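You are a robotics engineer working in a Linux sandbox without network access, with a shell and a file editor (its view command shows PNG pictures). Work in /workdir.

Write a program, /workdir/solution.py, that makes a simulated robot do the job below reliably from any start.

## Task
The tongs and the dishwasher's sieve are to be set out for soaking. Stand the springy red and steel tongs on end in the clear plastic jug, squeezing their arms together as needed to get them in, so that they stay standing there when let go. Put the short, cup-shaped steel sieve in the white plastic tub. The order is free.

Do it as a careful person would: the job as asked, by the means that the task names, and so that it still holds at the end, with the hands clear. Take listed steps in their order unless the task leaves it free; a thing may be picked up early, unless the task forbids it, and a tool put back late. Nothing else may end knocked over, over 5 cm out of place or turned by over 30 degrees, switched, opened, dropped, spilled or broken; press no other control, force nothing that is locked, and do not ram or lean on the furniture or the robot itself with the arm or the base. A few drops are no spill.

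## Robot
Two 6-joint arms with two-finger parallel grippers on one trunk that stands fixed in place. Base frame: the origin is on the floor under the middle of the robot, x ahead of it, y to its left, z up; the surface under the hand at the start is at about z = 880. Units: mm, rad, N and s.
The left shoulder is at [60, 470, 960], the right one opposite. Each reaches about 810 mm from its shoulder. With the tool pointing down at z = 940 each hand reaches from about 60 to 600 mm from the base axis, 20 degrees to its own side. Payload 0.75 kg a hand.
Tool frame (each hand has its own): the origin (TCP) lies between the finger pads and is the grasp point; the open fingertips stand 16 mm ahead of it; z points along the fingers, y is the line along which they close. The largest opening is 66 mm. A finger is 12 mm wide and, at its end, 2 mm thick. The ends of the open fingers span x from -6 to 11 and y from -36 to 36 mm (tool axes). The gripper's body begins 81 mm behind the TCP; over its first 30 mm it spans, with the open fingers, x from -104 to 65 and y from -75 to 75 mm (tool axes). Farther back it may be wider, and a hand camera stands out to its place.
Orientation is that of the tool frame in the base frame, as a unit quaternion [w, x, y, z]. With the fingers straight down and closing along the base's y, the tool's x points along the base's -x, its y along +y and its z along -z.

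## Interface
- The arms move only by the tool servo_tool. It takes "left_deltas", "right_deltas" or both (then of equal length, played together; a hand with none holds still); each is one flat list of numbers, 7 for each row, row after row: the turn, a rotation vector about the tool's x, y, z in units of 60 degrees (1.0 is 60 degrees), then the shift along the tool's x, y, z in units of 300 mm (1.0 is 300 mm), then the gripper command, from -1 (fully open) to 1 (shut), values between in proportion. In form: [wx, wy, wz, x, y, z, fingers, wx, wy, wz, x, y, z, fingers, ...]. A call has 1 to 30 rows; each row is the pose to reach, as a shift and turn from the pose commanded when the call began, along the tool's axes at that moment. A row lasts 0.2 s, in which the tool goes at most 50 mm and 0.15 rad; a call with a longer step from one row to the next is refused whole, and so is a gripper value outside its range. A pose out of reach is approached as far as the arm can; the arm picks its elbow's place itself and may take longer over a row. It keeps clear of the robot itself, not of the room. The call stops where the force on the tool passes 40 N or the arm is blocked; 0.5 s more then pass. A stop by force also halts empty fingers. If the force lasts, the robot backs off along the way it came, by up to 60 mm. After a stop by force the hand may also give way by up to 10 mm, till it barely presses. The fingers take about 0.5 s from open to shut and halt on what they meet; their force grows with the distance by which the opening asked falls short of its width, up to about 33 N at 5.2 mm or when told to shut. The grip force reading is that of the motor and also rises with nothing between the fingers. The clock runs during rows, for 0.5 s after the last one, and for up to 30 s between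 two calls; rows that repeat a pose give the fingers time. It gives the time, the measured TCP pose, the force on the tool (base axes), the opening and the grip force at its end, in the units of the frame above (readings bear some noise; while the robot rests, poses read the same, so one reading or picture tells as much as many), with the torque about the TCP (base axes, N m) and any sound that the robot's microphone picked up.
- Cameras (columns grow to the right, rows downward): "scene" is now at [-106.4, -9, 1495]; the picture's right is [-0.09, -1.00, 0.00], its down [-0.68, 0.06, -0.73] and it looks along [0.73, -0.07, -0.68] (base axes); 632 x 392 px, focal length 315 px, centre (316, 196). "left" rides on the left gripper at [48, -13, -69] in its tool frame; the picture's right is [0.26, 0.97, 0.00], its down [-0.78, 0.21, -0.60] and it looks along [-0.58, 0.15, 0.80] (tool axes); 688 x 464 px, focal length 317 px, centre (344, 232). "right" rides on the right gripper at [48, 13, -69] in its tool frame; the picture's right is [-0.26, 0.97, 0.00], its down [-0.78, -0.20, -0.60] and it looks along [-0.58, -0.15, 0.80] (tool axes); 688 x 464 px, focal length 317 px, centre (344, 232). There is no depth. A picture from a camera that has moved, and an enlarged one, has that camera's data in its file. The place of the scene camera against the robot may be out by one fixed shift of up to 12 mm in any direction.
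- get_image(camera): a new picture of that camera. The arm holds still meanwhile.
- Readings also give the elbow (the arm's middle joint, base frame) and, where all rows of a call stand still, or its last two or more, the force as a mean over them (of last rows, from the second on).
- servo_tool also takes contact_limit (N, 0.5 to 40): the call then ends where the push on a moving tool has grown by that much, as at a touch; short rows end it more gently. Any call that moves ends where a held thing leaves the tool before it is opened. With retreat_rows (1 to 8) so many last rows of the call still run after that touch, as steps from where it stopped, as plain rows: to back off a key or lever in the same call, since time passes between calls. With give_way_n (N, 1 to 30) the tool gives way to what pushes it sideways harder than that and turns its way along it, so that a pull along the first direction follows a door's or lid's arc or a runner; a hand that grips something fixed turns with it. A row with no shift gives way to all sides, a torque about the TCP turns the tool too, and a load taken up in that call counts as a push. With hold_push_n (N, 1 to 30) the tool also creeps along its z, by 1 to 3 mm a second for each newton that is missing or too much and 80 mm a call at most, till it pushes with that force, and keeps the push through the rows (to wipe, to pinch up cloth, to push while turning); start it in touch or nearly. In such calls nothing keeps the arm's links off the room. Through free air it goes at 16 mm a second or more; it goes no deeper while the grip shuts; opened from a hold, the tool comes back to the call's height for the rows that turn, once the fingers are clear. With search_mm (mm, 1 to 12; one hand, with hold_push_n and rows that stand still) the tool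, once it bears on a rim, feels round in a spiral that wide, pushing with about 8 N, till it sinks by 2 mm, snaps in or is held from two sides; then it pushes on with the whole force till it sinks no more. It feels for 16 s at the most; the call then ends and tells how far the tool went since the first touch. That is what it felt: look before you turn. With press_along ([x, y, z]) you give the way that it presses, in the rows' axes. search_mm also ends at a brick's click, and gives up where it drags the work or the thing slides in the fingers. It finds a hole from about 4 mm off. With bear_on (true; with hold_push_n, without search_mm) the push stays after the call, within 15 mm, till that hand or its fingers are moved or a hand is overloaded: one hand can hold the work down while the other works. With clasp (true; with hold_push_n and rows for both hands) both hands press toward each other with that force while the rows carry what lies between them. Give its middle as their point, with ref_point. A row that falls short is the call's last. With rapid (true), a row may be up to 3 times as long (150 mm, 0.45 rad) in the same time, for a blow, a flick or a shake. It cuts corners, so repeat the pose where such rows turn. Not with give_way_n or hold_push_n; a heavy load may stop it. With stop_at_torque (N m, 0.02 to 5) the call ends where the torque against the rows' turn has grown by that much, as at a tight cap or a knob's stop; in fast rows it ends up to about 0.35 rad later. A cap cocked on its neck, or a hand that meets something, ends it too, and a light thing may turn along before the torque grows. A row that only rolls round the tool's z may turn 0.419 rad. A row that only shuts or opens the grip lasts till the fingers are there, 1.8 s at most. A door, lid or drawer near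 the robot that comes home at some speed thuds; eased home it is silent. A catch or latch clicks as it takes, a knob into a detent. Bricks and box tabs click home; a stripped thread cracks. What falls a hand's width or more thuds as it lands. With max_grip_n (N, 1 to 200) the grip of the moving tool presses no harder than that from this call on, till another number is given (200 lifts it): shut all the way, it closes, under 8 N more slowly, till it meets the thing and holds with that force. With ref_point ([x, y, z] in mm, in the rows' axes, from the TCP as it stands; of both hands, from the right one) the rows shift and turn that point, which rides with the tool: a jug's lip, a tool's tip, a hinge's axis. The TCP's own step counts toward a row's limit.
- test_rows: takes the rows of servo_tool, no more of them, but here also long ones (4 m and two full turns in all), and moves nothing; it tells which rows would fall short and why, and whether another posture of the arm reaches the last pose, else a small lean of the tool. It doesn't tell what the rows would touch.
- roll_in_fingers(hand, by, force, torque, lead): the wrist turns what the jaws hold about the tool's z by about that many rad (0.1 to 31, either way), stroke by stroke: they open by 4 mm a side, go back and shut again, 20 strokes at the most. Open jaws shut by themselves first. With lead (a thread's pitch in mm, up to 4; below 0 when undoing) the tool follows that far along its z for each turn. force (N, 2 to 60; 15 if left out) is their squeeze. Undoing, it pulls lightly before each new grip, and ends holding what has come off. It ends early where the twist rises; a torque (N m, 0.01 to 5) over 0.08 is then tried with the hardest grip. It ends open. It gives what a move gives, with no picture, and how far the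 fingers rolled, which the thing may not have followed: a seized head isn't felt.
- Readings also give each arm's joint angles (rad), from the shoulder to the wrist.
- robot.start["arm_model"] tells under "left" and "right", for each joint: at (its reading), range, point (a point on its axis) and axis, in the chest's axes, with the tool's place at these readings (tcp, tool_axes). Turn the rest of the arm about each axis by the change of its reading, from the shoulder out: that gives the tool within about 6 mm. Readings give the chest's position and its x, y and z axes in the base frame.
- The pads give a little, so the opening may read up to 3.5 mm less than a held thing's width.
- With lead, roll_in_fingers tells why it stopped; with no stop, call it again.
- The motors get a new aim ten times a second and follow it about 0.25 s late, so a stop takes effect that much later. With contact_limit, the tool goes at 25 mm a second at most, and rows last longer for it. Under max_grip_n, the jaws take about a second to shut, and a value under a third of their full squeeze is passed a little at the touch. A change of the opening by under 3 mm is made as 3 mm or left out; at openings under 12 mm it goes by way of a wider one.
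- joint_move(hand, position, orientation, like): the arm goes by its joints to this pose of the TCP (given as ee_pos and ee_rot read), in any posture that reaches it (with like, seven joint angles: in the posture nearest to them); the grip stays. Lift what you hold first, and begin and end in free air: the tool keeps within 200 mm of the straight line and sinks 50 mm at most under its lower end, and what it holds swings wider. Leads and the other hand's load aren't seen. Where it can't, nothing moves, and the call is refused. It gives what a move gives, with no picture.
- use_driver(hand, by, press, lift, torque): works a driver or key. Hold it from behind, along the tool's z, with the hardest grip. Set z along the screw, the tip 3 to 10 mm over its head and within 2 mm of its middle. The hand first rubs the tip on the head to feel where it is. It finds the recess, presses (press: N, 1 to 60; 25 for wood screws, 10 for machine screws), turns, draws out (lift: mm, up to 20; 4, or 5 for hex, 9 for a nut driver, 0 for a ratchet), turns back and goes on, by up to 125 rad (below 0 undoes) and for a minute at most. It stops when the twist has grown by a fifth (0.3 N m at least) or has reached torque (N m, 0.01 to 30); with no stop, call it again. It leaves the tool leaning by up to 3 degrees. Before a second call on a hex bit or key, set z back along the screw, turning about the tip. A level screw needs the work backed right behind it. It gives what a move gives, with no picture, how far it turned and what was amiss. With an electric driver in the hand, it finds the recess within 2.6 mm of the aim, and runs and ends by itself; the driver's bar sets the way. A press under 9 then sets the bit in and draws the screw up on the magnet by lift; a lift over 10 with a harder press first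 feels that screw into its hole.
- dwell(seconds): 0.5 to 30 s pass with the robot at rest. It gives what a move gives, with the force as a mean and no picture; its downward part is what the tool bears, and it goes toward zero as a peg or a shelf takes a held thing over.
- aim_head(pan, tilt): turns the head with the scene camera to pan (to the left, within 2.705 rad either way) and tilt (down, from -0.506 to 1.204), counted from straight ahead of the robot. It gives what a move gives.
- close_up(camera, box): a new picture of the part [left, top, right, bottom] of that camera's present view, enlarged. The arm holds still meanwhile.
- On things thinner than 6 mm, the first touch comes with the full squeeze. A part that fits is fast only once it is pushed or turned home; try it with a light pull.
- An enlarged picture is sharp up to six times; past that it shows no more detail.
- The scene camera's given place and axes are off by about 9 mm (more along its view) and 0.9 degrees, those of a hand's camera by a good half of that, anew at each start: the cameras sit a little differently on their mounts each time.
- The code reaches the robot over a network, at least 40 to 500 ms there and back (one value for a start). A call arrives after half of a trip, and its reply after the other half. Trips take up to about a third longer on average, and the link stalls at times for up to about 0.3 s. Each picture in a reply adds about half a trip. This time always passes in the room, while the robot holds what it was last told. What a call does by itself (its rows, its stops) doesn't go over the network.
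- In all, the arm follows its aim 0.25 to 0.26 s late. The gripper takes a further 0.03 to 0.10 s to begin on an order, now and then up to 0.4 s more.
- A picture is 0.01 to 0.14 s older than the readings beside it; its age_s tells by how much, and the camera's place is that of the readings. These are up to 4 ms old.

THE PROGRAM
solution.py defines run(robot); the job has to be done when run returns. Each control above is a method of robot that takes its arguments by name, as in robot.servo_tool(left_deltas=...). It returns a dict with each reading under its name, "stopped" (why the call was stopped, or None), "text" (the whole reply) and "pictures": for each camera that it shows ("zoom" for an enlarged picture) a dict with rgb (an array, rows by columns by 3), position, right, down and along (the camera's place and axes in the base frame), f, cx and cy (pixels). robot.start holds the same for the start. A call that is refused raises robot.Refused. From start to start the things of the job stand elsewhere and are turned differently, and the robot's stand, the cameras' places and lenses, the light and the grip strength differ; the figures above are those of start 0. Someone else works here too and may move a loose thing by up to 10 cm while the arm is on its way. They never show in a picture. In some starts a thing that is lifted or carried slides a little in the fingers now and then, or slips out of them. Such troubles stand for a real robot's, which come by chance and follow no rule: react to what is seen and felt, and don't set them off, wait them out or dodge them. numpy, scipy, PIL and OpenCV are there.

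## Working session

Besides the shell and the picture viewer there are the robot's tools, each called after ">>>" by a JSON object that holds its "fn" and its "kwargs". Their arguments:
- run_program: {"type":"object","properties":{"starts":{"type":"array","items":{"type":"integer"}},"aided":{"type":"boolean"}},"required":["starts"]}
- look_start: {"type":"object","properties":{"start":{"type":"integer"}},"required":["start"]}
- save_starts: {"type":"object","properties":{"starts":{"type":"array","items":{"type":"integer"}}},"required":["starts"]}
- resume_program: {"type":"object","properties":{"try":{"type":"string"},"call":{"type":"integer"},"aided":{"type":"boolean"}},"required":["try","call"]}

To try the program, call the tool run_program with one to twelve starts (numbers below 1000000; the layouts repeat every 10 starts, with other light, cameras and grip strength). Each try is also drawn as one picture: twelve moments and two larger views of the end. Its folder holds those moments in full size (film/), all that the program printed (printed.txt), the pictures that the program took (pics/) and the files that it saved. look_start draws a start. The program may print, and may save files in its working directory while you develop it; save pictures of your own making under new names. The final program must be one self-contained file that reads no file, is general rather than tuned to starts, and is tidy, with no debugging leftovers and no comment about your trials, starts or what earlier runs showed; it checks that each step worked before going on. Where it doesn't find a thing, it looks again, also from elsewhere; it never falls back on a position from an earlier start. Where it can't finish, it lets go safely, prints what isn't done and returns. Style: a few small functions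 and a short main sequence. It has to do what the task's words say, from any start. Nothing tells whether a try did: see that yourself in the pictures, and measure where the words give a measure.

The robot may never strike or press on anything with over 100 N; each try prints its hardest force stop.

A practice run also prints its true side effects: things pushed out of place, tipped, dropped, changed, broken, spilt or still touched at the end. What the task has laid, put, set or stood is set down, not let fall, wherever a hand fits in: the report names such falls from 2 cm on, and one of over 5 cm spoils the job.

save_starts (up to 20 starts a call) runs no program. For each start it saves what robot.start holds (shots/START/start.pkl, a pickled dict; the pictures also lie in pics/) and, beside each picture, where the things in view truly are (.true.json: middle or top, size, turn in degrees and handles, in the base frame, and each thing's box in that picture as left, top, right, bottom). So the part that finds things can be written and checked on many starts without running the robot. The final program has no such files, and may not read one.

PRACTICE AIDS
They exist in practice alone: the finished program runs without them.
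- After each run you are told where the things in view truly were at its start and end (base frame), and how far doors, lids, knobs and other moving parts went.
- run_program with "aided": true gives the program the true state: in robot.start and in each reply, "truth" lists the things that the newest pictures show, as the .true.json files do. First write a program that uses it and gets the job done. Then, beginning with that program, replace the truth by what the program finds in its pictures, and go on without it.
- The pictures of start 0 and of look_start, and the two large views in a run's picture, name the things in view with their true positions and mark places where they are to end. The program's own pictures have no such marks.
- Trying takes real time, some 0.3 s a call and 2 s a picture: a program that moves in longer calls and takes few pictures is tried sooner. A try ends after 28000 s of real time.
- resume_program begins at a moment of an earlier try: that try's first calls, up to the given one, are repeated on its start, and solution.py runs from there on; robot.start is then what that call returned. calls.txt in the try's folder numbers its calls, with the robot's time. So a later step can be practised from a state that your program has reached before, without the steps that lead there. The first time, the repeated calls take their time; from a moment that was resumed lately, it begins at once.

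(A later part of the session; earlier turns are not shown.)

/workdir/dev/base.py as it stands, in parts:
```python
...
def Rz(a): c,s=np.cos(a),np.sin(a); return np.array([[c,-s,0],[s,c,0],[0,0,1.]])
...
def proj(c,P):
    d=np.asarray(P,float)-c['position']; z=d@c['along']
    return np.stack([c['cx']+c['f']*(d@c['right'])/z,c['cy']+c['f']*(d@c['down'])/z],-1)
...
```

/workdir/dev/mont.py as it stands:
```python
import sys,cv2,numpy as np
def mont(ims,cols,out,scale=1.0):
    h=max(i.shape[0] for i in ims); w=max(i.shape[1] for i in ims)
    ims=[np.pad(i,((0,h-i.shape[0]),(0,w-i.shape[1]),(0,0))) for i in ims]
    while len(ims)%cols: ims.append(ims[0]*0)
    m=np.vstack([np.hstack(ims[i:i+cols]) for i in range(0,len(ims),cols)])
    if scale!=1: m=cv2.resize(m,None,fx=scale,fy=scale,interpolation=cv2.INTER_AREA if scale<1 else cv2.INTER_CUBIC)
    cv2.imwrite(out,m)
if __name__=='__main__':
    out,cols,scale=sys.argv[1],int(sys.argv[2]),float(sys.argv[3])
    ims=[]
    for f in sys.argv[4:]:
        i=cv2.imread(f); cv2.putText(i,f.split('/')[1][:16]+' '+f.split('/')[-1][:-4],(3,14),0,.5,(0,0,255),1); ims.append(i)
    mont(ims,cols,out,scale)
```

View /workdir/dev/a.png

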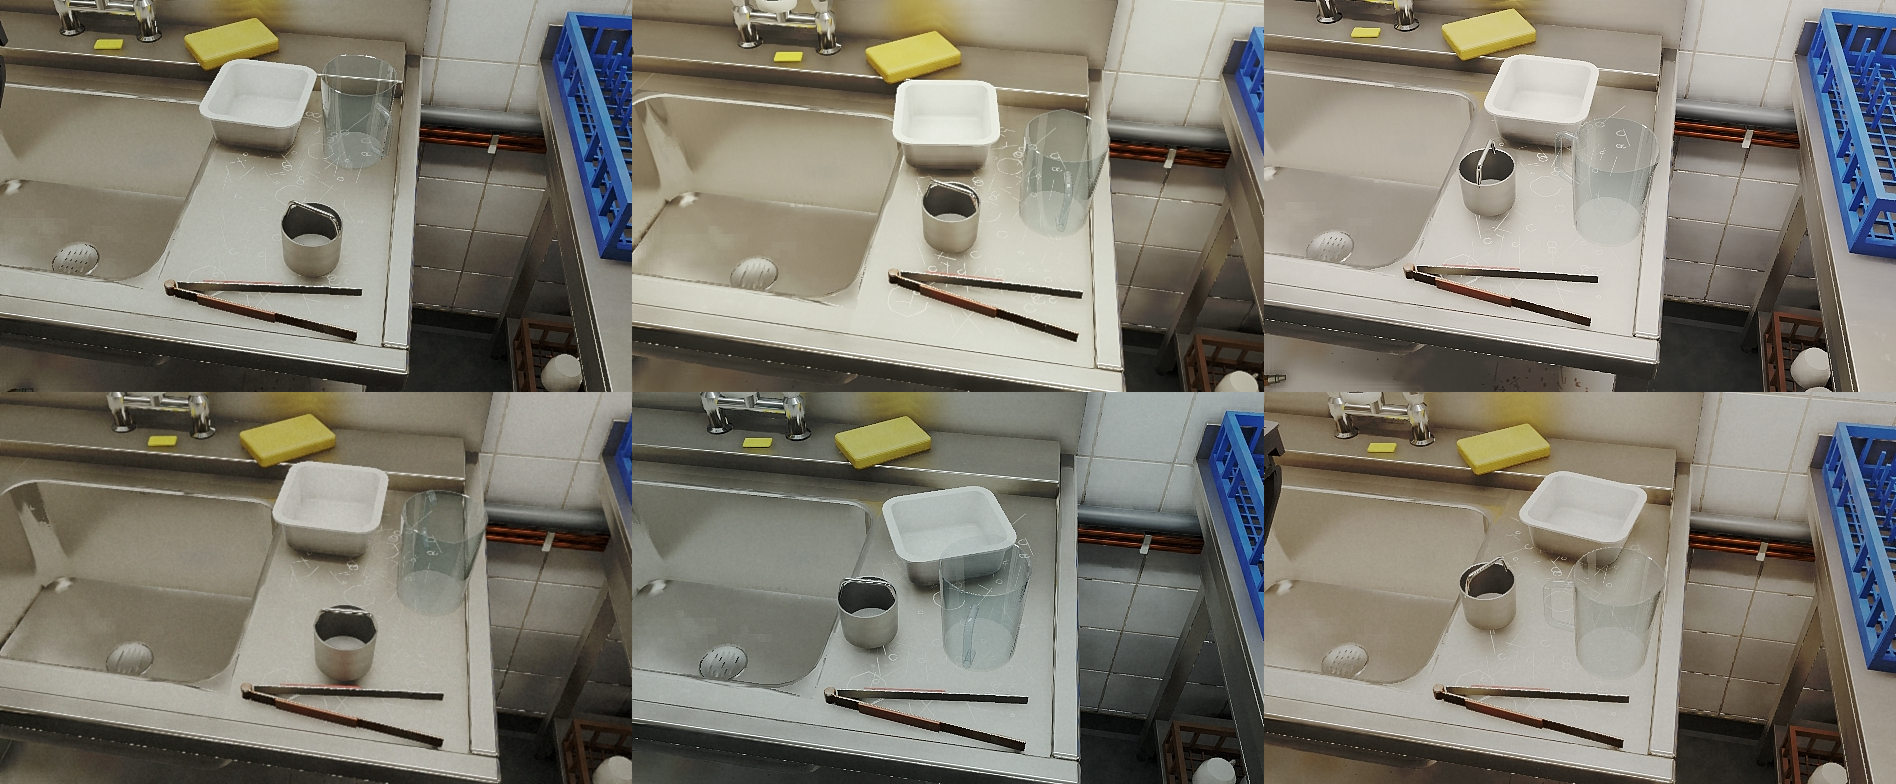

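View /workdir/dev/b.png

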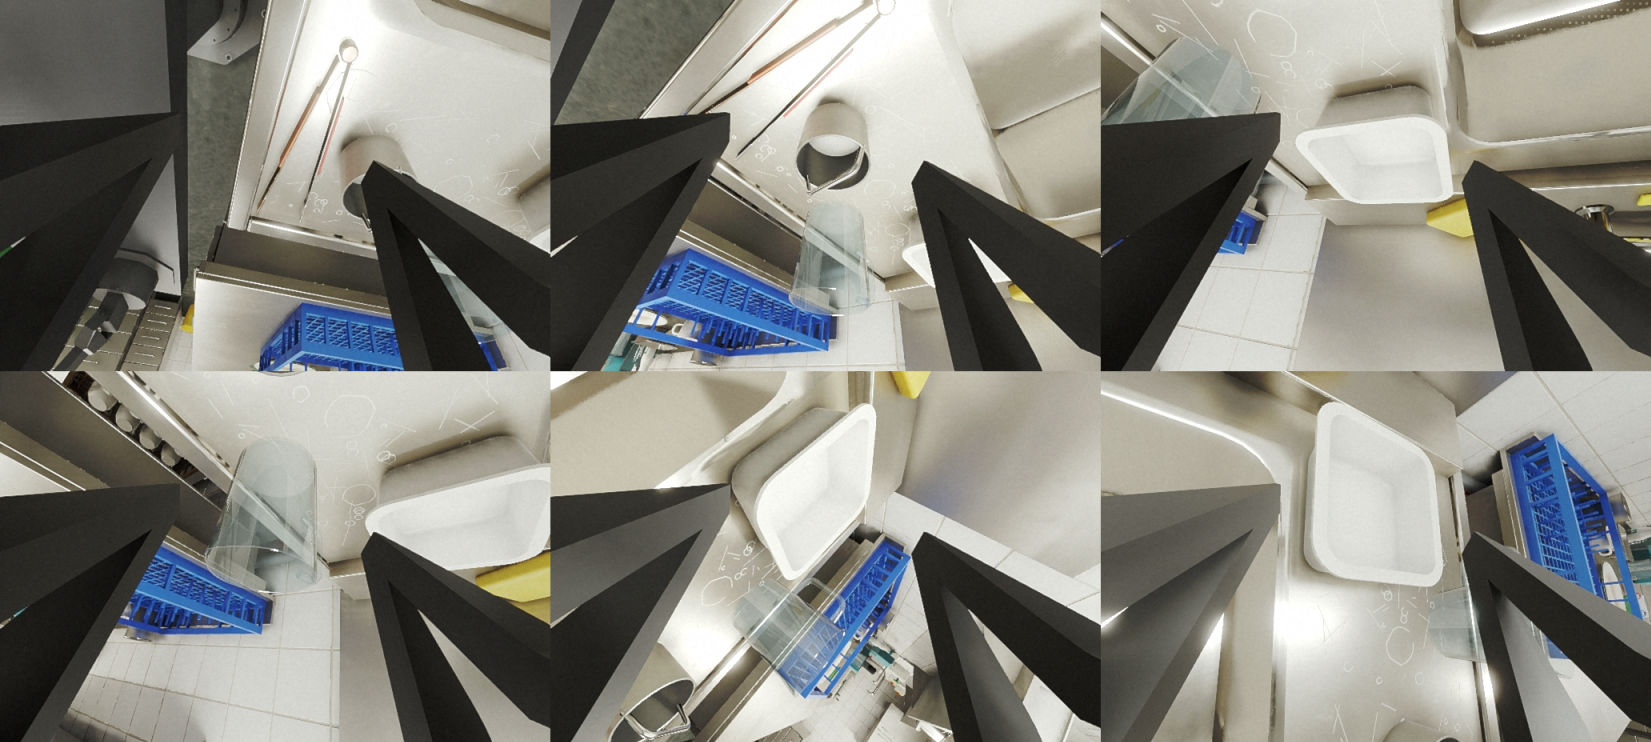

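```bash
cd /workdir; cat > dev/shape.py <<'EOF'
import sys; sys.path.insert(0,'/workdir/dev')
from base import *
from mont import mont
from scipy.ndimage import map_coordinates, gaussian_filter
from scipy.optimize import least_squares
def seg(a,b,n):
    a,b=np.array(a,float),np.array(b,float); t=(np.arange(n)+.5)/n
    return np.c_[a+np.outer(t,b-a),np.tile((b-a)/np.linalg.norm(b-a),(n,1))]
def arc(r,z,a0,a1,n,c=(0,0)):
    a=a0+(a1-a0)*(np.arange(n)+.5)/n
    return np.c_[c[0]+r*np.cos(a),c[1]+r*np.sin(a),z+0*a,-np.sin(a),np.cos(a),0*a]
def sides(eye,r0,z0,r1,z1,n):
    az=np.arctan2(eye[1],eye[0]); re=r0+(r1-r0)*(eye[2]-z0)/(z1-z0); h=np.arccos(np.clip(re/np.hypot(*eye[:2]),-1,1))
    return [seg([r0*np.cos(a),r0*np.sin(a),z0],[r1*np.cos(a),r1*np.sin(a),z1],n) for a in (az-h,az+h)]
def rrect(a,b,r,z,n=8):
    out=[]
    for k,(sx,sy) in enumerate([(1,1),(-1,1),(-1,-1),(1,-1)]): out.append(arc(r,z,k*np.pi/2,(k+1)*np.pi/2,4,(sx*(a-r),sy*(b-r))))
    for s in(1,-1): out+= [seg([s*a,r-b,z],[s*a,b-r,z],n),seg([r-a,s*b,z],[a-r,s*b,z],n)]
    return out
def rod(eye,a,b,r,n):
    a,b=np.array(a,float),np.array(b,float); w=np.cross(b-a,eye-(a+b)/2); w*=r/np.linalg.norm(w)
    return [seg(a+w,b+w,n),seg(a-w,b-w,n)]
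D=dict(sr=39.5,sri=38,sz=66,bz=85,bl=27,br=3,bx=39,bz0=62,sb=30,
 jr=55,jz=140,jb=46,ta=78,tb=71,tr=26,tw=10,tri=16,
 k_r=8,k_z=18,a0=4,slope=.131,az0=2,az1=15,p0=38,p1=135,pw=4,pz0=2,pz1=16,tip=237,tz0=1,tz1=17)
def model(name,eye,d):
    az=np.arctan2(eye[1],eye[0])
    if name=='tank sieve':
        o=[arc(d['sr'],d['sz'],az+np.pi/2,az+3*np.pi/2,20),arc(d['sri'],d['sz'],az-np.pi/2,az+np.pi/2,20)]+sides(eye,d['sr'],15,d['sr'],d['sz'],8)
        o+=rod(eye,[-d['bl']+3,0,d['bz']],[d['bl']-3,0,d['bz']],d['br'],8)
        for s in(1,-1): o+=rod(eye,[s*d['bl'],0,d['bz']],[s*d['bx'],0,d['bz0']],d['br'],4)
    if name=='dosing jug':
        o=[arc(d['jr'],d['jz'],0,2*np.pi,48),arc(d['jb'],0,az-1.4,az+1.4,16)]+sides(eye,d['jb'],0,d['jr'],d['jz'],16)
    if name=='food tub':
        o=rrect(d['ta'],d['tb'],d['tr'],65)+rrect(d['ta']-d['tw'],d['tb']-d['tw'],d['tri'],65)
    if name=='serving tongs':
        o=[arc(d['k_r'],d['k_z'],0,2*np.pi,10)]
        for s in(1,-1):
            P=lambda x,z,w=0:[x,s*(d['a0']+d['slope']*x+w),z]
            o+=[seg(P(140,z),P(195,z),6) for z in(d['az0'],d['az1'])]+[seg(P(202,z),P(d['tip'],z),4) for z in(d['tz0'],d['tz1'])]+[seg(P(d['tip'],2),P(d['tip'],15),3)]
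            o+=[seg(P(d['p0'],d['pz1'],d['pw']),P(d['p1'],d['pz1'],d['pw']),8)]
            if eye[1]*s>0: o+=[seg(P(d['p0'],d['pz0'],d['pw']),P(d['p1'],d['pz0'],d['pw']),8)]+[seg(P(x,3,d['pw']),P(x,14,d['pw']),3) for x in(d['p0'],d['p1'])]
    return np.vstack(o)
def true_pose(name,T):
    t=T[name]; y=np.radians(t['yaw']); c=np.array(t['centre'],float)
    if name=='dosing jug': c[:2]-=19*np.array([np.cos(y),np.sin(y)])
    if name=='serving tongs':
        c=c+Rz(y)@[-114.5,13.5,0]
    c[2]=868
    return c,Rz(y)
def moved(c,e):
    R=Rot.from_rotvec(e[3:]).as_matrix()
    return dict(c,position=c['position']+e[:3],right=R@c['right'],down=R@c['down'],along=R@c['along'])
def place(name,c,p,R,d):
    m=model(name,R.T@(c['position']-p),d); P=m[:,:3]@R.T+p
    u=proj(c,P); t=proj(c,P+m[:,3:]@R.T*.1)-u; t/=np.linalg.norm(t,axis=1)[:,None]
    return u,t[:,::-1]*[1,-1]
def draw(c,u,n=None,k=2):
    im=cv2.resize(c['rgb'][...,::-1].copy(),None,fx=k,fy=k,interpolation=cv2.INTER_CUBIC)
    for x in u: cv2.circle(im,(int(x[0]*k),int(x[1]*k)),1,(0,255,0),-1)
    return im
def load(s):
    S=pickle.load(open(f'/workdir/runs/005_start{s}/shots.pkl','rb')); return S,{t['name']:t for t in S[0]['r']['truth']}
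EOF
cat > dev/cal1.py <<'EOF'
from shape import *
names=['serving tongs','dosing jug','tank sieve','food tub']
def resp(c):
    g=gaussian_filter(np.log(c['rgb'].astype(np.float32).mean(2)+20),1.2); return np.gradient(g,axis=1),np.gradient(g,axis=0)
def search(G,u,n,R):
    s=np.arange(-R,R+.1,.5); X=u[:,None]+n[:,None]*s[None,:,None]-.5
    gx,gy=[map_coordinates(g,[X[...,1],X[...,0]],order=1) for g in G]
    e=np.abs(gx*n[:,:1]+gy*n[:,1:])-np.abs(gx*n[:,1:]-gy*n[:,:1]); e=np.maximum(e,0)
    k=(e**.5*np.exp(-.5*(s/(R*.7))**2)).argmax(1)
    return u+n*s[k][:,None], e[np.arange(len(k)),k]>.004
data=[]
for s in range(10):
    S,T=load(s); V=[(x['tag'],x['pic'],resp(x['pic'])) for x in S[2:6]]
    best=None
    def score(e):
        tot=0
        for nme,c,G in V:
            u,n=place(nme,moved(c,e),*true_pose(nme,T),D)
            tot+=np.minimum(np.abs(sum(map_coordinates(gaussian_filter(g,0),[u[:,1],u[:,0]],order=0)*n[:,i] for i,g in enumerate(G))),.02).mean()
        return tot
    sh=[]
    for nme,c,G in V:
        u,n=place(nme,c,*true_pose(nme,T),D); dx,dy=np.meshgrid(np.arange(-70,71,2),np.arange(-70,71,2))
        X=u[None]+np.c_[dx.ravel(),dy.ravel()][:,None]
        gx,gy=[map_coordinates(g,[X[...,1],X[...,0]],order=0) for g in G]
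        e=np.clip(np.abs(gx*n[:,0]+gy*n[:,1])-np.abs(gx*n[:,1]-gy*n[:,0]),0,.015).mean(1).reshape(dx.shape); k=gaussian_filter(e,1).argmax()
        sh.append((u,np.array([dx.ravel()[k],dy.ravel()[k]])))
    f=lambda e:np.r_[np.concatenate([(place(nme,moved(c,e),*true_pose(nme,T),D)[0]-u).mean(0)-d for (nme,c,G),(u,d) in zip(V,sh)])/3,e[:3]/10,e[3:]/.012]
    e=least_squares(f,np.zeros(6),loss='soft_l1',x_scale=[10]*3+[.01]*3).x
    data.append([V,T,e,np.zeros((4,3))])
keys=list(D); d=dict(D)
def opose(nme,T,o):
    p,R=true_pose(nme,T); return p+[o[0],o[1],0],Rz(np.radians(o[2]))@R
for R in (12,8,6,4,3,3):
    obs=[[ (lambda u,n:(*search(G,u,n,R),n))(*place(nme,moved(c,e),*opose(nme,T,o),d)) for (nme,c,G),o in zip(V,O)] for V,T,e,O in data]
    def res(i,e,O,d):
        V,T=data[i][:2]
        return np.concatenate([((place(nme,moved(c,e),*opose(nme,T,o),d)[0]-x)*n).sum(1)*ok for (nme,c,G),o,(x,ok,n) in zip(V,O,obs[i])])
    for i in range(10):
        x=least_squares(lambda x:np.r_[res(i,x[:6],x[6:].reshape(4,3),d),x[:3]/10,x[3:6]/.012,x[6:]/.5],np.r_[data[i][2],data[i][3].ravel()],loss='cauchy',x_scale=[10]*3+[.01]*3+[1]*12,max_nfev=12).x
        data[i][2]=x[:6]; data[i][3]=x[6:].reshape(4,3)
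    x0=np.array([D[k] for k in keys]); sc=np.array([.003 if k=='slope' else .05 if k in('ta','tb','jz') else 1 for k in keys])
    x=least_squares(lambda x:np.r_[np.concatenate([res(i,data[i][2],data[i][3],dict(zip(keys,x))) for i in range(10)]),(x-x0)/sc],[d[k] for k in keys],loss='cauchy',x_scale=sc,max_nfev=8).x
    d=dict(zip(keys,x))
print({k:round(float(v),3) for k,v in d.items()})
np.set_printoptions(precision=1,suppress=True,linewidth=200)
for V,T,e,O in data: print(e[:3],np.degrees(e[3:]),O.ravel())
pickle.dump((d,[x[2] for x in data]),open('/workdir/dev/cal1.pkl','wb'))
V,T,e,O=data[3]
mont([draw(c,place(nme,moved(c,e),*opose(nme,T,o),d)[0])[100:700,180:1080] if nme!='serving tongs' else draw(c,place(nme,moved(c,e),*opose(nme,T,o),d)[0],k=1.42) for (nme,c,G),o in zip(V,O)],2,'/workdir/dev/a.png')
EOF
cd dev; time python3 cal1.py
```

```text
{'sr': 38.165, 'sri': 37.716, 'sz': 65.629, 'bz': 88.883, 'bl': 28.744, 'br': 1.109, 'bx': 38.278, 'bz0': 61.834, 'sb': 30.0, 'jr': 54.589, 'jz': 140.016, 'jb': 46.944, 'ta': 78.956, 'tb': 71.361, 'tr': 23.076, 'tw': 11.255, 'tri': 10.301, 'k_r': 7.404, 'k_z': 20.185, 'a0': 5.053, 'slope': 0.12, 'az0': 1.507, 'az1': 18.265, 'p0': 37.411, 'p1': 137.157, 'pw': 0.889, 'pz0': -2.69, 'pz1': 16.542, 'tip': 236.729, 'tz0': 1.284, 'tz1': 17.309}
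[-13.    6.6 -17.1] [ 0.2 -1.4 -0.2] [ 1.8 -0.   0.1  3.4  0.  -0.   0.   0.1  0.1 -0.2 -3.9  0.3]
[10.6 17.6  0.7] [-0.8  0.1 -0.9] [-0.1  0.2 -0.4  2.6 -0.7 -0.  -0.3 -0.3  0.1  1.2  0.3  0. ]
[-5.4  3.3 -5.4] [-1.1  0.2 -0.1] [ 2.2 -0.   0.6  5.9  1.1  0.   0.1 -0.9 -1.4 -0.3  0.   0.1]
[  8.3  -3.  -10. ] [ 0.6 -0.1  0.4] [ 3.5  0.1  0.2  7.7  0.1  0.   0.1  0.   0.1 -0.6 -0.2  0.1]
[15.9 19.1 -8.9] [-0.4 -0.  -1.9] [ 0.2  0.  -1.3 -0.1 -1.2 -0.  -4.6 -4.5  0.4 -5.5  0.3 -0.3]
[ 3.3  0.5 -0.2] [ 0.2 -1.2  1.3] [ 2.5 -0.2  0.6  6.   1.8  0.  -0.1  0.7 -0.3 -6.4 -0.3  0.8]
[ 9.5  7.8 -6.8] [-0.4  0.2  1.3] [ 4.  -0.1  0.3  6.2  2.   0.  -0.1  0.4  1.7 -5.9 -0.4  0.3]
[ 0.   1.4 -4.9] [ 0.1 -0.4 -0.6] [-0.   0.  -0.6  0.1  0.1 -0.  -5.2 -1.6 -0.  -6.9 -8.2  0.2]
[  6.5   0.6 -19.5] [-0.7 -1.9 -0.4] [ 1.2 -0.1  0.2  4.3 -0.1  0.  -0.1  0.4  0.2 -1.5 -5.1  0.2]
[-13.5   0.7  15.9] [-0.   0.  -2.2] [ 0.1 -0.1 -0.5 -2.   0.3 -0.  -0.1 -0.4  0.1  0.1  3.7 -0.3]
real	0m52.209s
user	0m45.602s
sys	0m0.394s
```

View /workdir/dev/a.png

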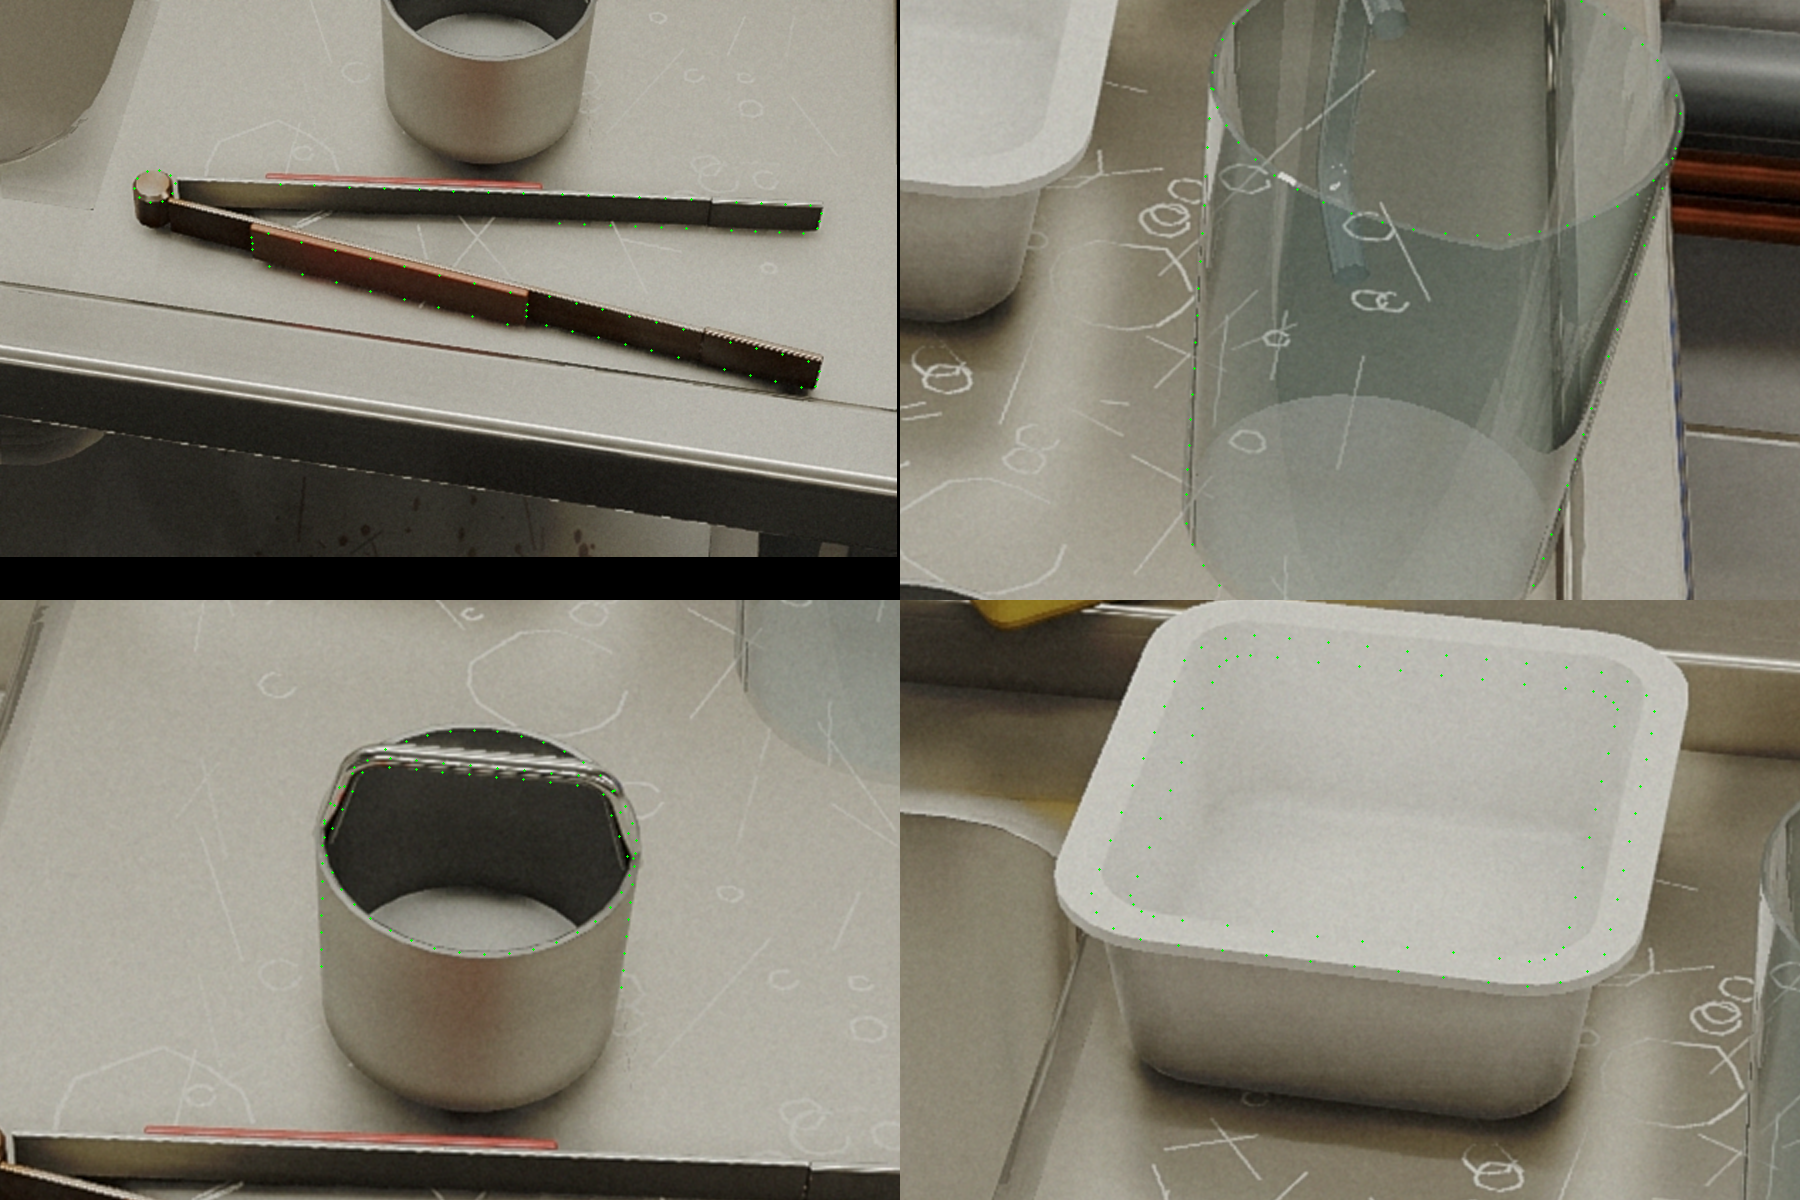

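```bash
cd /workdir/dev; python3 - <<'EOF'
s=open('shape.py').read()
s=s.replace("D=dict(sr=39.5,sri=38,sz=66,bz=85,bl=27,br=3,bx=39,bz0=62,sb=30,","D=dict(sr=39.5,sri=38,sz=66,bz=89,bl=29,br=3,bx=39,bz0=62,sbr=36,sbz=3,jbi=44,jbz=4,")
s=s.replace("ta=78,tb=71,tr=26,tw=10,tri=16","ta=88,tb=81,tr=30,tw=12,tri=18,tz=65")
s=s.replace("o=rrect(d['ta'],d['tb'],d['tr'],65)+rrect(d['ta']-d['tw'],d['tb']-d['tw'],d['tri'],65)","o=rrect(d['ta'],d['tb'],d['tr'],d['tz'])+rrect(d['ta']-d['tw'],d['tb']-d['tw'],d['tri'],d['tz'])\n        o=np.vstack(o); k=(np.arange(len(o))<len(o)//2)&((o[:,4]*(eye[0]-o[:,0])-o[:,3]*(eye[1]-o[:,1]))*np.sign(o[:,4]*o[:,0]-o[:,3]*o[:,1])>0); o[k,2]-=d['th']; o=[o]")
s=s.replace("tz=65","tz=65,th=3")
s=s.replace("arc(d['jb'],0,az-1.4,az+1.4,16)]","arc(d['jb'],0,az-1.4,az+1.4,16),arc(d['jbi'],d['jbz'],az+np.pi-1.2,az+np.pi+1.2,16)]")
s=s.replace("o+=rod(eye,[-d['bl']+3","o+=[arc(d['sbr'],d['sbz'],az+np.pi-.6,az+np.pi+.6,8)]+rod(eye,[-d['bl']+3")
s=s.replace("a0=4,slope=.131,az0=2,az1=15,p0=38,p1=135,pw=4,pz0=2,pz1=16,tip=237,tz0=1,tz1=17","a0=4.5,slope=.125,az0=1.5,az1=18,p0=38,p1=137,pw=4,pz0=1,pz1=17,tip=237,tz0=1,tz1=18").replace("k_z=18","k_z=20")
open('shape.py','w').write(s)
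s=open('cal1.py').read()
s=s.replace(".05 if k in('ta','tb','jz') else 1",".02 if k in('ta','tb','jz','br','tz','pw') else .3").replace("x[6:]/.5]","x[6:]/.4]").replace("(12,8,6,4,3,3)","(10,6,4,3,2.5,2.5)")
s=s.replace("V,T,e,O=data[3]","V,T,e,O=data[2]").replace("2,'/workdir/dev/a.png')","2,'/workdir/dev/a.png',.8)")
open('cal1.py','w').write(s)
EOF
python3 cal1.py
```

```text
{'sr': 38.314, 'sri': 37.468, 'sz': 63.952, 'bz': 90.14, 'bl': 29.044, 'br': 2.405, 'bx': 39.104, 'bz0': 62.034, 'sbr': 36.028, 'sbz': 7.643, 'jbi': 46.293, 'jbz': 3.243, 'jr': 54.898, 'jz': 140.003, 'jb': 48.024, 'ta': 88.213, 'tb': 81.402, 'tr': 32.277, 'tw': 12.988, 'tri': 20.38, 'tz': 65.004, 'th': 3.168, 'k_r': 7.39, 'k_z': 20.041, 'a0': 5.164, 'slope': 0.119, 'az0': 1.472, 'az1': 18.101, 'p0': 37.161, 'p1': 137.147, 'pw': 0.842, 'pz0': -3.433, 'pz1': 16.246, 'tip': 236.705, 'tz0': 1.12, 'tz1': 17.567}
[ 3.3  9.3 -2.5] [ 0.   0.3 -0.3] [-0.1  0.1  0.   4.3 -0.4 -0.  -2.8 -0.1  0.7  2.1  0.3  0. ]
[ 2.9  2.7 -3.9] [ 0.  -0.5 -0.3] [-0.9  0.2 -0.6  1.2 -0.7  0.  -5.1 -0.1  3.1  0.1  0.1  0.2]
[-4.6  3.4  1. ] [-1.   0.9 -0.3] [-2.4  0.1  0.2  0.1  0.1 -0.  -4.9 -1.   0.1 -0.  -0.  -0.1]
[ 8.2 -3.5 -7.4] [0.7 0.4 0.3] [-1.5  0.2 -0.2  0.5 -0.5  0.  -4.4  0.   0.1 -0.1  0.  -0. ]
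[ 18.7   2.9 -13.1] [ 0.1 -0.1 -0.5] [-1.5  0.  -0.2  0.4  0.2 -0.  -1.  -0.2  0.   0.  -0.  -0.5]
[3.  7.4 4.7] [ 0.1 -0.6  0.6] [-1.4 -0.  -0.2  0.2  0.3  0.  -4.8 -1.3 -0.5 -0.  -0.1  0.2]
[ 0.5  6.6 -7.9] [-0.1 -0.   1. ] [-0.3  0.  -0.1  1.3  0.1  0.  -4.1  0.1  0.2  0.1 -0.3  0.3]
[3.8 3.3 1.5] [-0.   0.2 -0.7] [-0.2  0.2 -0.7  0.4  0.2  0.  -4.9 -1.1  0.5 -0.  -0.3  0.2]
[25.2  7.8 -1.9] [-1.1  0.3 -0.9] [-1.8 -0.  -0.2  0.3 -0.9 -0.  -5.1  0.1 -0.2 -0.1  0.   0.1]
[-21.1  -2.4  12.2] [ 0.  -0.6 -1.9] [-1.3  0.  -0.2  0.1  0.6 -0.  -4.3 -1.1  0.   0.1 -0.1 -0.1]
```

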